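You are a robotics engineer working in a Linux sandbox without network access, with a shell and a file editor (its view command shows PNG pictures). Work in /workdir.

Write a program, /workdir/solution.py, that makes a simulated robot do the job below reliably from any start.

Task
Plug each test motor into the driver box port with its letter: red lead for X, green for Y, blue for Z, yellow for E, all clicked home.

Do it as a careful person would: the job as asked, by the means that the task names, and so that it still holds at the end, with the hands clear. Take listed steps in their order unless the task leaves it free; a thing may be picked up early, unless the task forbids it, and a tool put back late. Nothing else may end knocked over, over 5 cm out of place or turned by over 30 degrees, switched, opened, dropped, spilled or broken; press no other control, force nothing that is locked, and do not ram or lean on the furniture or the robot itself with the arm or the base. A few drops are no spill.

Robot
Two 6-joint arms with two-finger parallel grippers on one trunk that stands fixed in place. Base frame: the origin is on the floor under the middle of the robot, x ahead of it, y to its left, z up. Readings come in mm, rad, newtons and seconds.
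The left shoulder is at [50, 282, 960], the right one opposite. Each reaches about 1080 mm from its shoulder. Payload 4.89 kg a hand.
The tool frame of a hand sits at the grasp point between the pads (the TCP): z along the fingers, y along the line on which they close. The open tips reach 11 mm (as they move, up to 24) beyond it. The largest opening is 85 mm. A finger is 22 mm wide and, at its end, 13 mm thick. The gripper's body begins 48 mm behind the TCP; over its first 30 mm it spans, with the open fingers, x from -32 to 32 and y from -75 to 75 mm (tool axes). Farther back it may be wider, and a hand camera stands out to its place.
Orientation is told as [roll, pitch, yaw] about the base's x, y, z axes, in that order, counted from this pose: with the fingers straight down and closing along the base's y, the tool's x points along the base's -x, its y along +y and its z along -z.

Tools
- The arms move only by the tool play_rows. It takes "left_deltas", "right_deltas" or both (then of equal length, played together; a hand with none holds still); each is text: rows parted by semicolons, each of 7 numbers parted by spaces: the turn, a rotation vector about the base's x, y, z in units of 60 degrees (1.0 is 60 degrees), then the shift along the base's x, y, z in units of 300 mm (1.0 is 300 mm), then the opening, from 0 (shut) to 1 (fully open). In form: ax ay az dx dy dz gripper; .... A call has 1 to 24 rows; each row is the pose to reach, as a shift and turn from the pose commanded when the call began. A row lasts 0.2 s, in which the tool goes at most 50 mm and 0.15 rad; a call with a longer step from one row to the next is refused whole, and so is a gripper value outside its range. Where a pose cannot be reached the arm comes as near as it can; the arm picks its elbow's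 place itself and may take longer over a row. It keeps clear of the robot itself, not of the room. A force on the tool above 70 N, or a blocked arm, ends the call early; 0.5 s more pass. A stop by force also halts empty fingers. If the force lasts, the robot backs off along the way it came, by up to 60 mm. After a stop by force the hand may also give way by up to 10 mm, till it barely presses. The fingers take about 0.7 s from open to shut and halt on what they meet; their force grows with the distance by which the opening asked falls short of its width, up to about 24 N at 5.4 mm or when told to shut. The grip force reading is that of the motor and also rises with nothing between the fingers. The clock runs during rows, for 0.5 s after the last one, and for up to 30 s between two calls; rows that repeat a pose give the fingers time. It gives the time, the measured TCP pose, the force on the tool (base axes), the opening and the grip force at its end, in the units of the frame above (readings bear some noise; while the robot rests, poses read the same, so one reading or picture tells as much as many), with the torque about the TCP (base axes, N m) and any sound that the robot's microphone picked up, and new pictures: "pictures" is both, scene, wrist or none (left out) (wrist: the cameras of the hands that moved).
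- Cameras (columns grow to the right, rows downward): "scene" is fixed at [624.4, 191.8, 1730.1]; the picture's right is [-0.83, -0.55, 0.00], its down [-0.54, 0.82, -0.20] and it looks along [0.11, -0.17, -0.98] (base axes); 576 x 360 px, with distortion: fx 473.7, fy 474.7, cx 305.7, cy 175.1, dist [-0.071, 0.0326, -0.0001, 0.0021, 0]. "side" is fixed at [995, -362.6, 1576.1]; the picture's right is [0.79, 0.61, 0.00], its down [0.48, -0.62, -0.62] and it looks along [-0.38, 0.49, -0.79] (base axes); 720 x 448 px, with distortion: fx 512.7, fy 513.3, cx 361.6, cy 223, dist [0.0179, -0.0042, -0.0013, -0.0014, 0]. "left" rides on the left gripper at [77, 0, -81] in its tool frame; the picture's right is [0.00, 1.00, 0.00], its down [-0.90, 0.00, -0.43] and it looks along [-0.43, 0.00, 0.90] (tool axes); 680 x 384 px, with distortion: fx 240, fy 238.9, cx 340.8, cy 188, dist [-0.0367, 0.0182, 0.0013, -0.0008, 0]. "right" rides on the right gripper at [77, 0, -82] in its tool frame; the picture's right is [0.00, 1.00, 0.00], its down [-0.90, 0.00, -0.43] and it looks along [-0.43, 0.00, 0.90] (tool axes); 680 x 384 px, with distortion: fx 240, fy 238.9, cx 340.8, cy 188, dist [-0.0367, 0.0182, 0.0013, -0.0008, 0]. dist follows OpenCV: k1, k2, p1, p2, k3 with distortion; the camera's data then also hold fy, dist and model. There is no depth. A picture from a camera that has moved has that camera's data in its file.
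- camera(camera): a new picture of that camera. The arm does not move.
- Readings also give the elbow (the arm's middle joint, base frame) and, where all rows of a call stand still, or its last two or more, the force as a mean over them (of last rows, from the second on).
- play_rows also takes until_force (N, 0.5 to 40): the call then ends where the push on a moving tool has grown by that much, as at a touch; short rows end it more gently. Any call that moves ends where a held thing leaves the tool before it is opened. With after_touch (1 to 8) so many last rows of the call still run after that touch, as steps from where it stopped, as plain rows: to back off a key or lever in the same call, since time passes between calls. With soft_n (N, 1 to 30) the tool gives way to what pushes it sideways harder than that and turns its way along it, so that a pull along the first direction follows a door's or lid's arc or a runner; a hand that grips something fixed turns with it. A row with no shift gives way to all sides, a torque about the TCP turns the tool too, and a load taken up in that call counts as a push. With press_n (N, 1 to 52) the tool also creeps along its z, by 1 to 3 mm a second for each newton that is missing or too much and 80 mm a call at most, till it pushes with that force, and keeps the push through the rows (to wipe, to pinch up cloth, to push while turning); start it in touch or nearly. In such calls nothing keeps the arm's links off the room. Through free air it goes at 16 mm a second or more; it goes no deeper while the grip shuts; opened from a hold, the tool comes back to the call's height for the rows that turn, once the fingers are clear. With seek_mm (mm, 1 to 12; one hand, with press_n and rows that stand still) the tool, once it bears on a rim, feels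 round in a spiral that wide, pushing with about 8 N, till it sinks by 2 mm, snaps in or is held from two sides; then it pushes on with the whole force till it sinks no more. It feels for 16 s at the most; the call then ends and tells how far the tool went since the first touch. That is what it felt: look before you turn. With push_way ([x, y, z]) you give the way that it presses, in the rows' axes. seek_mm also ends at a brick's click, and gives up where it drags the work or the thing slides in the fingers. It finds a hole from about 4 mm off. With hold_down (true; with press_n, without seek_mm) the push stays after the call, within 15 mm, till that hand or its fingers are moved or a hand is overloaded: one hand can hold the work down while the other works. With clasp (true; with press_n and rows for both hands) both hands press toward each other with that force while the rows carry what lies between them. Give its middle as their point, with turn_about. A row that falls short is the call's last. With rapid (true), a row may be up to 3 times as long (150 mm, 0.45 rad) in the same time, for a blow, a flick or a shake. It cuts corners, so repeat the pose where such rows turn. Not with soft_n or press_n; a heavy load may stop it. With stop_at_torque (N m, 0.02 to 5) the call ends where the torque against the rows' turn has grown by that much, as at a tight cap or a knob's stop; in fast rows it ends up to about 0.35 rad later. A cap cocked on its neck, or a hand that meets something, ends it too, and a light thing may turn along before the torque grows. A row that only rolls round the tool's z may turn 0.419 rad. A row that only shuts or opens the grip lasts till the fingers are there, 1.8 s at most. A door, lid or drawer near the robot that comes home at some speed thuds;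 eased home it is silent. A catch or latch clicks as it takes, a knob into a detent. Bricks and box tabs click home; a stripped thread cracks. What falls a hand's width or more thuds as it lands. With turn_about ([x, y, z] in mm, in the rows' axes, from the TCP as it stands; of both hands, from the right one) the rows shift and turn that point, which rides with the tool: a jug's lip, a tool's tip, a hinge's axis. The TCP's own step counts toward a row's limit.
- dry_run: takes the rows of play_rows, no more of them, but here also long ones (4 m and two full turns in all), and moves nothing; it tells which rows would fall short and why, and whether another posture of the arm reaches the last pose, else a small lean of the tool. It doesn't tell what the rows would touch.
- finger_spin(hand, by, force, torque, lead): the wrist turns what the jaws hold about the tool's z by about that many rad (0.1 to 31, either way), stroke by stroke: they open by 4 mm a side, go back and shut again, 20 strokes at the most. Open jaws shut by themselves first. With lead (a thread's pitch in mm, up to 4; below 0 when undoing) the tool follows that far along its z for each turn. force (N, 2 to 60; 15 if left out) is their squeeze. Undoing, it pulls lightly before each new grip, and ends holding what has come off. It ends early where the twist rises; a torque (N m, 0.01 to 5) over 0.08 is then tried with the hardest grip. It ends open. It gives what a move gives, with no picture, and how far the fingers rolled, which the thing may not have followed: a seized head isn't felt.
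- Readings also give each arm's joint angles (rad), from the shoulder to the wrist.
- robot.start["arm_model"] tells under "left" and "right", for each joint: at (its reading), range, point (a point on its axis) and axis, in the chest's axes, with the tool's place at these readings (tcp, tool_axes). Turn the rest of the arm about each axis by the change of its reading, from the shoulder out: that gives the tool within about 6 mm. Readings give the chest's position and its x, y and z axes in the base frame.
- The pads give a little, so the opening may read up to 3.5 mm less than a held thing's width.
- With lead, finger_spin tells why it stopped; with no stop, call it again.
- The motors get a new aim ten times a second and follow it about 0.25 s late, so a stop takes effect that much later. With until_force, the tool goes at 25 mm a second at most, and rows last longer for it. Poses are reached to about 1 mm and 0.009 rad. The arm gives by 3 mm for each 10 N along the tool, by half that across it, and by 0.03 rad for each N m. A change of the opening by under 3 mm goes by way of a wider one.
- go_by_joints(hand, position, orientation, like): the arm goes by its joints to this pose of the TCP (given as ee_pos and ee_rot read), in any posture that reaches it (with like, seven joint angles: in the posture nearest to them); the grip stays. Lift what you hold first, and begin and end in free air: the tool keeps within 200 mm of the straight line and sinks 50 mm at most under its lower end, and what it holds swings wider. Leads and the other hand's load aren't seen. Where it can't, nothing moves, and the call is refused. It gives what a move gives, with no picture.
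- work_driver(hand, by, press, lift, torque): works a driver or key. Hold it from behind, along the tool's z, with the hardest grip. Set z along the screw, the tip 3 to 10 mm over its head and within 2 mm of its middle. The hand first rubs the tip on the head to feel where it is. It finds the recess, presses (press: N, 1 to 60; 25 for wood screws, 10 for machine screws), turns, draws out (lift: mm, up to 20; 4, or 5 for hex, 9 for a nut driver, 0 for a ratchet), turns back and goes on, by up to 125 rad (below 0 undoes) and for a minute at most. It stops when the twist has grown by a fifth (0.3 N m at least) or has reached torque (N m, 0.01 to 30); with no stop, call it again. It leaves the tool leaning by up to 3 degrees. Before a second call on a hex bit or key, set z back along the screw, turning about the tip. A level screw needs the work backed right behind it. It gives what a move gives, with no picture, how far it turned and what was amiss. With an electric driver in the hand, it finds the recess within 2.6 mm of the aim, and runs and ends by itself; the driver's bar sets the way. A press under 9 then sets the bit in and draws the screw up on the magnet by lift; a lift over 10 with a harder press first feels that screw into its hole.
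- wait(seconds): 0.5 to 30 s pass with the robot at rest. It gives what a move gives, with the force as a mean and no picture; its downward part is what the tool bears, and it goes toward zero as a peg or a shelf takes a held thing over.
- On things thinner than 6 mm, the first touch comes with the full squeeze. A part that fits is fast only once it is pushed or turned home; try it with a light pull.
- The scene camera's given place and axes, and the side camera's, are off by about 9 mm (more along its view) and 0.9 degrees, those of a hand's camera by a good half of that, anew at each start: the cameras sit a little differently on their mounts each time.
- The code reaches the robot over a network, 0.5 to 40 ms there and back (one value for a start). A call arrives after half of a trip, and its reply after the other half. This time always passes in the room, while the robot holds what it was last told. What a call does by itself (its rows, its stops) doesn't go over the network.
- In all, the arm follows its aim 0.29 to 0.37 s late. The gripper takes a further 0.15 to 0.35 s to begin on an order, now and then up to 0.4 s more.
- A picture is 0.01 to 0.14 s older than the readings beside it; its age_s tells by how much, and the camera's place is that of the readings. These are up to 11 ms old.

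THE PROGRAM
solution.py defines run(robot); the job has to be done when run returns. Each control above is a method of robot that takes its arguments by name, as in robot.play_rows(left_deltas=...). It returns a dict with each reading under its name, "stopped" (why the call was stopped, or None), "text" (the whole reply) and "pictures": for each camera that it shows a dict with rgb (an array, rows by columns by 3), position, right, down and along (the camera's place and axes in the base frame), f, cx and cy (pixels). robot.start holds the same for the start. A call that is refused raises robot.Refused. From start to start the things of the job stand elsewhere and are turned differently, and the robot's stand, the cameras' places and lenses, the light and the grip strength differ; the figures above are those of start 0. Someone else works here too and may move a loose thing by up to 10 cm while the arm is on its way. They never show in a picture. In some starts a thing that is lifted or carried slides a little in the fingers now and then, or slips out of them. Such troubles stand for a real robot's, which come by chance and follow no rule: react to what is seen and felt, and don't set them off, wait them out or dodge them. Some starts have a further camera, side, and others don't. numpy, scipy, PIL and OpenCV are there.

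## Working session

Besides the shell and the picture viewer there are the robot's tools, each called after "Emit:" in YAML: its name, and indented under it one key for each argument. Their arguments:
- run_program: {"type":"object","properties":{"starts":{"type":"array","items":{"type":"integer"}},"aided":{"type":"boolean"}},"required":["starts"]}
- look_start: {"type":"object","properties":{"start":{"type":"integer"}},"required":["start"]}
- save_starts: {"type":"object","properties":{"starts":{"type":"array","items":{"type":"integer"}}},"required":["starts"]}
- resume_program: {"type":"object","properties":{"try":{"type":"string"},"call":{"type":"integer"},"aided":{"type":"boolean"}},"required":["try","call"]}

Start 0 reads:
time_s: 0.0
left_ee_pos: [590.6, 247.3, 1105.0]
left_ee_rot: [0.0, 0.0, 0.0]
left_force: [-0.1, -0.9, -0.6]
left_ft_torque: [-0.02, 0.0, 0.0]
left_opening: 85.2
left_grip_force: 0.0
left_joint angles: [0.072, 0.12, 0.0, 1.539, 1.66, 1.571, 0.072]
left_elbow: [108.5, 408.3, 1381.3]
right_ee_pos: [635.1, -242.0, 1068.9]
right_ee_rot: [0.0, 0.0, 0.0]
right_force: [-0.5, 0.0, -0.8]
right_ft_torque: [0.01, 0.03, -0.03]
right_opening: 85.2
right_grip_force: 0.0
right_joint angles: [0.075, 0.237, 0.0, 1.492, 1.73, 1.571, 0.077]
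right_elbow: [156.2, -405.7, 1373.9]
chest position: [-0.1, -0.1, 959.8]
chest axes: [[1.0, -0.0004, 0.0], [0.0004, 1.0, 0.0], [0.0, 0.0, 1.0]]
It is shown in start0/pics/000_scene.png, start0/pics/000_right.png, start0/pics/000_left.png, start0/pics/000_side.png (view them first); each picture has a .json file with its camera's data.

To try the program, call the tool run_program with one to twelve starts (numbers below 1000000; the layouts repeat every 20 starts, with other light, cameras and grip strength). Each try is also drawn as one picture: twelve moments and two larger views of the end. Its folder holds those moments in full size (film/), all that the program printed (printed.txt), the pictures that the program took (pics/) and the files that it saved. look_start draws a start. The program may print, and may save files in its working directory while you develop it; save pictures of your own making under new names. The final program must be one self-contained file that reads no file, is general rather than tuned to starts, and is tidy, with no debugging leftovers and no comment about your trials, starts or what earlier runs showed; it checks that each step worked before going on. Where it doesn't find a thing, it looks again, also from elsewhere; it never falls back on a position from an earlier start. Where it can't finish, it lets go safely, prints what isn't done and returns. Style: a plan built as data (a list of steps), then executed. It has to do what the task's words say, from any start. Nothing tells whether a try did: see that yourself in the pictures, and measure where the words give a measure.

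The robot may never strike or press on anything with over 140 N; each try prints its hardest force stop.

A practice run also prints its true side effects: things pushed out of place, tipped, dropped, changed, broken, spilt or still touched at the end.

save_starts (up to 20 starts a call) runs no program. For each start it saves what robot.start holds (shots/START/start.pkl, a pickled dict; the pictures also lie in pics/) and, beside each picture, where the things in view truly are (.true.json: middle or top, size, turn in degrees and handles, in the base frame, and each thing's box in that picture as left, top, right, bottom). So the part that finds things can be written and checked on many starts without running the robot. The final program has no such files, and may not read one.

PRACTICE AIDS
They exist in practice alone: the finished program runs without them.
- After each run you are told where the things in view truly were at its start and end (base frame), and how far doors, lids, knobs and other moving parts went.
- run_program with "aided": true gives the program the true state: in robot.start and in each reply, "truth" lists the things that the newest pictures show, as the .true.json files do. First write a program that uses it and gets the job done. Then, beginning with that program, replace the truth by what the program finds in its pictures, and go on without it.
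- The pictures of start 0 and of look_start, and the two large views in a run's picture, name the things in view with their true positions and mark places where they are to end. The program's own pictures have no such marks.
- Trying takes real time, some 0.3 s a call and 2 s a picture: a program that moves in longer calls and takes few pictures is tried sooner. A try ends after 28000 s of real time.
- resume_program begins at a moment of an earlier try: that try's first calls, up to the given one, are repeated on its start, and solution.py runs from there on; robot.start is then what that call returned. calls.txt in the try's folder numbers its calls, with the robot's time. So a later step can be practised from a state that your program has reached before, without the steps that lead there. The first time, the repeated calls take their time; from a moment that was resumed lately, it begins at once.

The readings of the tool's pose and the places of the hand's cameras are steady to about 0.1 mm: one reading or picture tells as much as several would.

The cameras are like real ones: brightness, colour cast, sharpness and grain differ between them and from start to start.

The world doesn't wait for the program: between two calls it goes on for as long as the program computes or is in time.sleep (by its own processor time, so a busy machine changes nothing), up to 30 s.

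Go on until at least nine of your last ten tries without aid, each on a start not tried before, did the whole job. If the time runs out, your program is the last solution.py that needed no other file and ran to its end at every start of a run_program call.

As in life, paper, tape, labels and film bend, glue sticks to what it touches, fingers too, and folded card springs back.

```bash
cd /workdir; ls -laR . | head -50; cat start0/pics/*.json; nproc; free -g; python3 -c "import cv2, scipy, numpy; print(cv2.__version__, scipy.__version__, numpy.__version__)"; pip list 2>/dev/null
```

```text
.:
total 16
drwxr-xr-x  4 agent agent 4096 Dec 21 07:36 .
drwxr-xr-x 22 root  root  4096 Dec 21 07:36 ..
drwxr-xr-x  2 agent agent 4096 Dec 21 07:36 pics
drwxr-xr-x  3 agent agent 4096 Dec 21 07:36 start0

./pics:
total 8
drwxr-xr-x 2 agent agent 4096 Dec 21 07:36 .
drwxr-xr-x 4 agent agent 4096 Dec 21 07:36 ..

./start0:
total 12
drwxr-xr-x 3 agent agent 4096 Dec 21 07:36 .
drwxr-xr-x 4 agent agent 4096 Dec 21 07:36 ..
drwxr-xr-x 2 agent agent 4096 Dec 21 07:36 pics

./start0/pics:
total 1448
drwxr-xr-x 2 agent agent   4096 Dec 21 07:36 .
drwxr-xr-x 3 agent agent   4096 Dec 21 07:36 ..
-rw-r--r-- 1 agent agent    273 Jan  1  1970 000_left.json
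-rw-r--r-- 1 agent agent 309397 Jan  1  1970 000_left.png
-rw-r--r-- 1 agent agent    273 Jan  1  1970 000_right.json
-rw-r--r-- 1 agent agent 329329 Jan  1  1970 000_right.png
-rw-r--r-- 1 agent agent    275 Jan  1  1970 000_scene.json
-rw-r--r-- 1 agent agent 333127 Jan  1  1970 000_scene.png
-rw-r--r-- 1 agent agent    275 Jan  1  1970 000_side.json
-rw-r--r-- 1 agent agent 475477 Jan  1  1970 000_side.png
{"position": [514.2, 247.6, 1185.9], "right": [0.0007, 1.0, -0.0007], "down": [0.9027, -0.0003, 0.4302], "along": [0.4302, -0.001, -0.9027], "f": 240.0, "cx": 340.8, "cy": 188.0, "fy": 238.9, "dist": [-0.0367, 0.0182, 0.0013, -0.0008, 0], "model": "radial", "age_s": 0.048}{"position": [558.0, -240.9, 1149.4], "right": [0.0007, 1.0, -0.0007], "down": [0.903, -0.0004, 0.4297], "along": [0.4297, -0.0009, -0.903], "f": 240.0, "cx": 340.8, "cy": 188.0, "fy": 238.9, "dist": [-0.0367, 0.0182, 0.0013, -0.0008, 0], "model": "radial", "age_s": 0.026}{"position": [624.4, 191.8, 1730.1], "right": [-0.8346, -0.5509, 0.0], "down": [-0.5397, 0.8176, -0.2005], "along": [0.1105, -0.1673, -0.9797], "f": 473.7, "cx": 305.7, "cy": 175.1, "fy": 474.7, "dist": [-0.071, 0.0326, -0.0001, 0.0021, 0], "model": "radial", "age_s": 0.029}{"position": [995.0, -362.6, 1576.1], "right": [0.7895, 0.6137, 0.0], "down": [0.4822, -0.6203, -0.6186], "along": [-0.3796, 0.4884, -0.7857], "f": 512.7, "cx": 361.6, "cy": 223.0, "fy": 513.3, "dist": [0.0179, -0.0042, -0.0013, -0.0014, 0], "model": "radial", "age_s": 0.04}2
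               total        used        free      shared  buff/cache   available
Mem:               3           0           3           0           0           3
Swap:              0           0           0
4.12.0 1.16.1 2.3.5
```

View /workdir/start0/pics/000_scene.png

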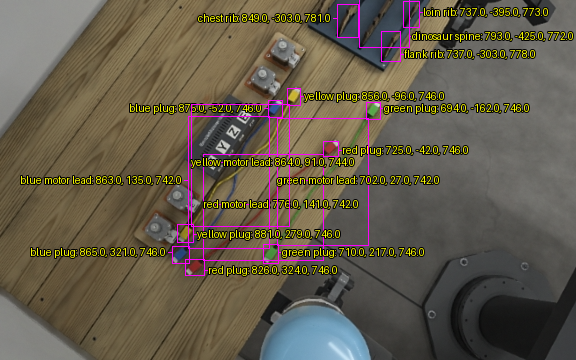

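View /workdir/start0/pics/000_side.png

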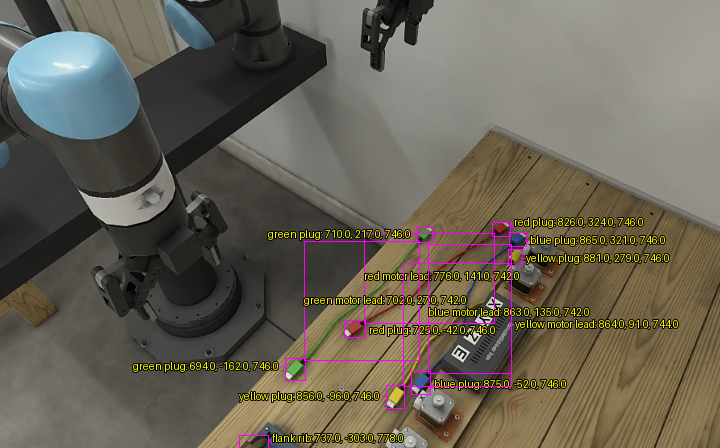

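View /workdir/start0/pics/000_left.png

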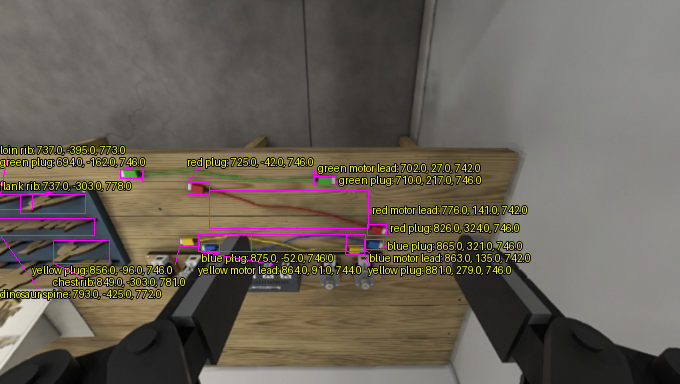

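View /workdir/start0/pics/000_right.png

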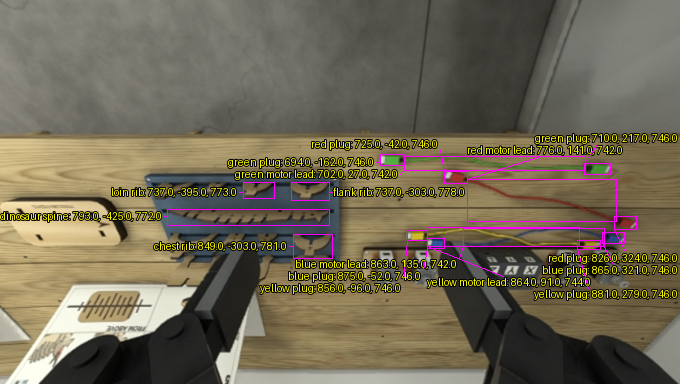

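Emit:
save_starts:
  starts: [0,1,2,3,4,5,6,7,8,9,10,11,12,13,14,15,16,17,18,19]

```text
shots/0: start.pkl, pics/000_scene.true.json, pics/000_right.true.json, pics/000_left.true.json, pics/000_side.true.json
shots/1: start.pkl, pics/000_scene.true.json, pics/000_right.true.json, pics/000_left.true.json, pics/000_side.true.json
shots/2: start.pkl, pics/000_scene.true.json, pics/000_right.true.json, pics/000_left.true.json, pics/000_side.true.json
shots/3: start.pkl, pics/000_scene.true.json, pics/000_right.true.json, pics/000_left.true.json, pics/000_side.true.json
shots/4: start.pkl, pics/000_scene.true.json, pics/000_right.true.json, pics/000_left.true.json, pics/000_side.true.json
shots/5: start.pkl, pics/000_scene.true.json, pics/000_right.true.json, pics/000_left.true.json, pics/000_side.true.json
shots/6: start.pkl, pics/000_scene.true.json, pics/000_right.true.json, pics/000_left.true.json, pics/000_side.true.json
shots/7: start.pkl, pics/000_scene.true.json, pics/000_right.true.json, pics/000_left.true.json, pics/000_side.true.json
shots/8: start.pkl, pics/000_scene.true.json, pics/000_right.true.json, pics/000_left.true.json, pics/000_side.true.json
shots/9: start.pkl, pics/000_scene.true.json, pics/000_right.true.json, pics/000_left.true.json, pics/000_side.true.json
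shots/10: start.pkl, pics/000_scene.true.json, pics/000_right.true.json, pics/000_left.true.json, pics/000_side.true.json
shots/11: start.pkl, pics/000_scene.true.json, pics/000_right.true.json, pics/000_left.true.json, pics/000_side.true.json
shots/12: start.pkl, pics/000_scene.true.json, pics/000_right.true.json, pics/000_left.true.json, pics/000_side.true.json
shots/13: start.pkl, pics/000_scene.true.json, pics/000_right.true.json, pics/000_left.true.json, pics/000_side.true.json
shots/14: start.pkl, pics/000_scene.true.json, pics/000_right.true.json, pics/000_left.true.json, pics/000_side.true.json
shots/15: start.pkl, pics/000_scene.true.json, pics/000_right.true.json, pics/000_left.true.json, pics/000_side.true.json
shots/16: start.pkl, pics/000_scene.true.json, pics/000_right.true.json, pics/000_left.true.json, pics/000_side.true.json
shots/17: start.pkl, pics/000_scene.true.json, pics/000_right.true.json, pics/000_left.true.json, pics/000_side.true.json
shots/18: start.pkl, pics/000_scene.true.json, pics/000_right.true.json, pics/000_left.true.json, pics/000_side.true.json
shots/19: start.pkl, pics/000_scene.true.json, pics/000_right.true.json, pics/000_left.true.json, pics/000_side.true.json
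```

```bash
cd /workdir; ls -la shots/0 shots/0/pics; cat shots/0/pics/000_scene.true.json; echo; python3 -c "
import pickle
s=pickle.load(open('shots/0/start.pkl','rb'))
for k,v in s.items():
    if k=='pictures':
        for c,p in v.items():
            print(c,{a:(b if a!='rgb' else b.shape) for a,b in p.items()})
    else: print(k,repr(v))
"
```

```text
shots/0:
total 3100
drwxr-xr-x  3 agent agent    4096 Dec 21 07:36 .
drwxr-xr-x 22 agent agent    4096 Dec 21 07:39 ..
drwxr-xr-x  2 agent agent    4096 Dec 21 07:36 pics
-rw-r--r--  1 agent agent 3161897 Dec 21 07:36 start.pkl

shots/0/pics:
total 1408
drwxr-xr-x 2 agent agent   4096 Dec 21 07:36 .
drwxr-xr-x 3 agent agent   4096 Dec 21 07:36 ..
-rw-r--r-- 1 agent agent    273 Jan  1  1970 000_left.json
-rw-r--r-- 1 agent agent 300171 Jan  1  1970 000_left.png
-rw-r--r-- 1 agent agent   2905 Jan  1  1970 000_left.true.json
-rw-r--r-- 1 agent agent    273 Jan  1  1970 000_right.json
-rw-r--r-- 1 agent agent 319631 Jan  1  1970 000_right.png
-rw-r--r-- 1 agent agent   2910 Jan  1  1970 000_right.true.json
-rw-r--r-- 1 agent agent    275 Jan  1  1970 000_scene.json
-rw-r--r-- 1 agent agent 310204 Jan  1  1970 000_scene.png
-rw-r--r-- 1 agent agent   2900 Jan  1  1970 000_scene.true.json
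-rw-r--r-- 1 agent agent    275 Jan  1  1970 000_side.json
-rw-r--r-- 1 agent agent 460947 Jan  1  1970 000_side.png
-rw-r--r-- 1 agent agent   2823 Jan  1  1970 000_side.true.json
{"time_s": 0.0, "things": [{"name": "red motor lead", "centre": [776.0, 141.0, 742.0], "corners": [[731.0, -20.0, 746.0], [820.0, 302.0, 746.0], [820.0, 302.0, 746.0], [731.0, -20.0, 746.0]], "top_z": 746.0, "box": [203, 154, 323, 260]}, {"name": "red plug", "centre": [826.0, 324.0, 746.0], "size": [16.0, 12.0, 32.0], "yaw": -15.0, "tilt": 90, "foot_top_z": [740.0, 752.0], "box": [185, 259, 204, 275]}, {"name": "red plug", "centre": [725.0, -42.0, 746.0], "size": [16.0, 12.0, 32.0], "yaw": 165.0, "tilt": 90, "foot_top_z": [740.0, 752.0], "box": [323, 141, 338, 156]}, {"name": "green motor lead", "centre": [702.0, 27.0, 742.0], "corners": [[695.0, -139.0, 746.0], [709.0, 194.0, 746.0], [709.0, 194.0, 746.0], [695.0, -139.0, 746.0]], "top_z": 746.0, "box": [277, 118, 368, 245]}, {"name": "green plug", "centre": [710.0, 217.0, 746.0], "size": [16.0, 12.0, 32.0], "yaw": -2.0, "tilt": 90, "foot_top_z": [740.0, 752.0], "box": [263, 244, 278, 263]}, {"name": "green plug", "centre": [694.0, -162.0, 746.0], "size": [16.0, 12.0, 32.0], "yaw": 178.0, "tilt": 90, "foot_top_z": [740.0, 752.0], "box": [366, 102, 380, 119]}, {"name": "blue motor lead", "centre": [863.0, 135.0, 742.0], "corners": [[876.0, -29.0, 746.0], [876.0, -29.0, 746.0], [861.0, 298.0, 746.0], [861.0, 298.0, 746.0]], "top_z": 746.0, "box": [188, 116, 269, 248]}, {"name": "blue plug", "centre": [865.0, 321.0, 746.0], "size": [16.0, 12.0, 32.0], "yaw": -12.0, "tilt": 90, "foot_top_z": [740.0, 752.0], "box": [172, 246, 189, 263]}, {"name": "blue plug", "centre": [875.0, -52.0, 746.0], "size": [16.0, 12.0, 32.0], "yaw": 177.0, "tilt": 90, "foot_top_z":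 [740.0, 752.0], "box": [268, 100, 282, 117]}, {"name": "yellow motor lead", "centre": [864.0, 91.0, 744.0], "corners": [[855.0, -74.0, 746.0], [880.0, 256.0, 746.0], [880.0, 256.0, 746.0], [855.0, -74.0, 746.0]], "top_z": 746.0, "box": [191, 104, 289, 226]}, {"name": "yellow plug", "centre": [881.0, 279.0, 746.0], "size": [16.0, 12.0, 32.0], "yaw": -1.0, "tilt": 90, "foot_top_z": [740.0, 752.0], "box": [177, 224, 193, 242]}, {"name": "yellow plug", "centre": [856.0, -96.0, 746.0], "size": [16.0, 12.0, 32.0], "yaw": -178.0, "tilt": 90, "foot_top_z": [740.0, 752.0], "box": [287, 88, 300, 105]}, {"name": "flank rib", "centre": [737.0, -303.0, 778.0], "size": [68.0, 6.0, 65.0], "yaw": -90.0, "tilt": 0, "foot_top_z": [746.0, 811.0], "box": [381, 31, 400, 61]}, {"name": "loin rib", "centre": [737.0, -395.0, 773.0], "size": [52.0, 6.0, 55.0], "yaw": -90.0, "tilt": 0, "foot_top_z": [746.0, 801.0], "box": [403, 1, 419, 27]}, {"name": "chest rib", "centre": [849.0, -303.0, 781.0], "size": [76.0, 6.0, 70.0], "yaw": -90.0, "tilt": 0, "foot_top_z": [746.0, 816.0], "box": [337, 4, 358, 37]}, {"name": "dinosaur spine", "centre": [793.0, -425.0, 772.0], "size": [312.0, 6.0, 52.0], "yaw": -90.0, "tilt": 0, "foot_top_z": [746.0, 798.0], "box": [359, -21, 409, 47]}]}
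stopped None
text 'time_s: 0.0\nleft_ee_pos: [590.6, 247.3, 1105.0]\nleft_ee_rot: [0.0, 0.0, 0.0]\nleft_force: [-0.1, -0.9, -0.6]\nleft_ft_torque: [-0.02, 0.0, 0.0]\nleft_opening: 85.2\nleft_grip_force: 0.0\nleft_joint angles: [0.072, 0.12, 0.0, 1.539, 1.66, 1.571, 0.072]\nleft_elbow: [108.5, 408.3, 1381.3]\nright_ee_pos: [635.1, -242.0, 1068.9]\nright_ee_rot: [0.0, 0.0, 0.0]\nright_force: [-0.5, 0.0, -0.8]\nright_ft_torque: [0.01, 0.03, -0.03]\nright_opening: 85.2\nright_grip_force: 0.0\nright_joint angles: [0.075, 0.237, 0.0, 1.492, 1.73, 1.571, 0.077]\nright_elbow: [156.2, -405.7, 1373.9]\nchest position: [-0.1, -0.1, 959.8]\nchest axes: [[1.0, -0.0004, 0.0], [0.0004, 1.0, 0.0], [0.0, 0.0, 1.0]]'
time_s 0.0
left_ee_pos [590.6, 247.3, 1105.0]
left_ee_rot [0.0, 0.0, 0.0]
left_force [-0.1, -0.9, -0.6]
left_ft_torque [-0.02, 0.0, 0.0]
left_opening 85.2
left_grip_force 0.0
left_joint angles [0.072, 0.12, 0.0, 1.539, 1.66, 1.571, 0.072]
left_elbow [108.5, 408.3, 1381.3]
right_ee_pos [635.1, -242.0, 1068.9]
right_ee_rot [0.0, 0.0, 0.0]
right_force [-0.5, 0.0, -0.8]
right_ft_torque [0.01, 0.03, -0.03]
right_opening 85.2
right_grip_force 0.0
right_joint angles [0.075, 0.237, 0.0, 1.492, 1.73, 1.571, 0.077]
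right_elbow [156.2, -405.7, 1373.9]
chest position [-0.1, -0.1, 959.8]
chest axes [[1.0, -0.0004, 0.0], [0.0004, 1.0, 0.0], [0.0, 0.0, 1.0]]
scene {'position': array([ 624.4,  191.8, 1730.1]), 'right': array([-0.8346, -0.5509,  0.    ]), 'down': array([-0.5397,  0.8176, -0.2005]), 'along': array([ 0.1105, -0.1673, -0.9797]), 'f': 473.7, 'cx': 305.7, 'cy': 175.1, 'fy': 474.7, 'dist': array([-0.071 ,  0.0326, -0.0001,  0.0021,  0.    ]), 'model': 'radial', 'age_s': 0.029, 'rgb': (360, 576, 3)}
right {'position': array([ 558. , -240.9, 1149.4]), 'right': array([ 7.e-04,  1.e+00, -7.e-04]), 'down': array([ 9.030e-01, -4.000e-04,  4.297e-01]), 'along': array([ 4.297e-01, -9.000e-04, -9.030e-01]), 'f': 240.0, 'cx': 340.8, 'cy': 188.0, 'fy': 238.9, 'dist': array([-0.0367,  0.0182,  0.0013, -0.0008,  0.    ]), 'model': 'radial', 'age_s': 0.026, 'rgb': (384, 680, 3)}
left {'position': array([ 514.2,  247.6, 1185.9]), 'right': array([ 7.e-04,  1.e+00, -7.e-04]), 'down': array([ 9.027e-01, -3.000e-04,  4.302e-01]), 'along': array([ 0.4302, -0.001 , -0.9027]), 'f': 240.0, 'cx': 340.8, 'cy': 188.0, 'fy': 238.9, 'dist': array([-0.0367,  0.0182,  0.0013, -0.0008,  0.    ]), 'model': 'radial', 'age_s': 0.048, 'rgb': (384, 680, 3)}
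side {'position': array([ 995. , -362.6, 1576.1]), 'right': array([0.7895, 0.6137, 0.    ]), 'down': array([ 0.4822, -0.6203, -0.6186]), 'along': array([-0.3796,  0.4884, -0.7857]), 'f': 512.7, 'cx': 361.6, 'cy': 223.0, 'fy': 513.3, 'dist': array([ 0.0179, -0.0042, -0.0013, -0.0014,  0.    ]), 'model': 'radial', 'age_s': 0.04, 'rgb': (448, 720, 3)}
arm_model {'left': {'at': [0.07156, 0.12008, 0.0, 1.5399, 1.66033, 1.57045, 0.07138], 'range': [[-2.96706, 2.96706], [-1.65806, 1.95477], [0.0, 0.0], [0.03491, 2.86234], [-1.15192, 4.76475], [-2.96706, 2.96706], [-3.05433, 3.05433]], 'point': [[60.0, 420.0, 0.0], [50.1, 282.4, 0.0], [50.1, 282.4, 0.0], [110.3, 409.4, 421.9], [499.8, 381.5, 387.0], [490.7, 254.8, 387.0], [590.5, 247.6, 287.0]], 'axis': [[0.0, 0.0, -1.0], [0.0714, 0.9974, 0.0], [0.0, 0.0, 0.0], [0.0714, 0.9974, 0.0], [-0.0714, -0.9974, 0.0], [0.9974, -0.0714, 0.0003], [-0.0003, 0.0003, 1.0]], 'slides': [False, False, False, False, False, False, False], 'tcp': [590.5, 247.6, 145.0], 'tool_axes': [[-1.0, 0.0002, -0.0003], [0.0002, 1.0, -0.0003], [0.0003, -0.0003, -1.0]]}, 'right': {'at': [0.07592, 0.23771, 0.0, 1.49243, 1.73014, 1.5708, 0.07627], 'range': [[-2.96706, 2.96706], [-1.65806, 1.95477], [0.0, 0.0], [0.03491, 2.86234], [-1.15192, 4.76475], [-2.96706, 2.96706], [-3.05433, 3.05433]], 'point': [[60.0, -420.0, 0.0], [49.5, -282.4, 0.0], [49.5, -282.4, 0.0], [159.2, -405.4, 413.1], [545.2, -376.1, 350.9], [535.5, -249.4, 350.9], [635.2, -241.9, 250.9]], 'axis': [[0.0, 0.0, 1.0], [-0.0758, 0.9971, 0.0], [0.0, 0.0, 0.0], [-0.0758, 0.9971, 0.0], [0.0758, -0.9971, 0.0], [-0.9971, -0.0758, 0.0], [0.0, -0.0001, -1.0]], 'slides': [False, False, False, False, False, False, False], 'tcp': [635.2, -241.9, 108.8], 'tool_axes': [[-1.0, 0.0004, 0.0], [0.0004, 1.0, -0.0001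], [0.0, -0.0001, -1.0]]}}
```

```bash
cd /workdir; mkdir -p v; python3 -c "
import cv2, numpy as np
for j in range(0,20,4):
    rows=[]
    for i in range(j,j+4):
        a=cv2.imread(f'shots/{i}/pics/000_scene.png'); b=cv2.imread(f'shots/{i}/pics/000_side.png')
        print(i,a.shape,None if b is None else b.shape)
        def fit(x):
            o=np.zeros((450,720,3),np.uint8)
            if x is not None:
                s=min(720/x.shape[1],450/x.shape[0]); x=cv2.resize(x,None,fx=s,fy=s,interpolation=cv2.INTER_CUBIC); o[:x.shape[0],:x.shape[1]]=x
            return o
        rows.append(np.hstack([fit(a),fit(b)]))
    cv2.imwrite(f'v/m{j}.png',np.vstack(rows))
a=cv2.imread('shots/0/pics/000_side.png')[200:448,260:600]
cv2.imwrite('v/a.png',cv2.resize(a,None,fx=4,fy=4,interpolation=cv2.INTER_CUBIC))
"
```

```text
0 (360, 576, 3) (448, 720, 3)
1 (360, 576, 3) (448, 720, 3)
2 (360, 576, 3) (448, 720, 3)
3 (360, 576, 3) (448, 720, 3)
4 (360, 576, 3) (448, 720, 3)
5 (360, 576, 3) (448, 720, 3)
6 (360, 576, 3) (448, 720, 3)
7 (360, 576, 3) (448, 720, 3)
8 (360, 576, 3) (448, 720, 3)
9 (360, 576, 3) (448, 720, 3)
10 (360, 576, 3) (448, 720, 3)
11 (360, 576, 3) (448, 720, 3)
12 (360, 576, 3) (448, 720, 3)
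13 (360, 576, 3) (448, 720, 3)
14 (360, 576, 3) (448, 720, 3)
15 (360, 576, 3) (448, 720, 3)
16 (360, 576, 3) (448, 720, 3)
17 (360, 576, 3) (448, 720, 3)
18 (360, 576, 3) (448, 720, 3)
19 (360, 576, 3) (448, 720, 3)
```

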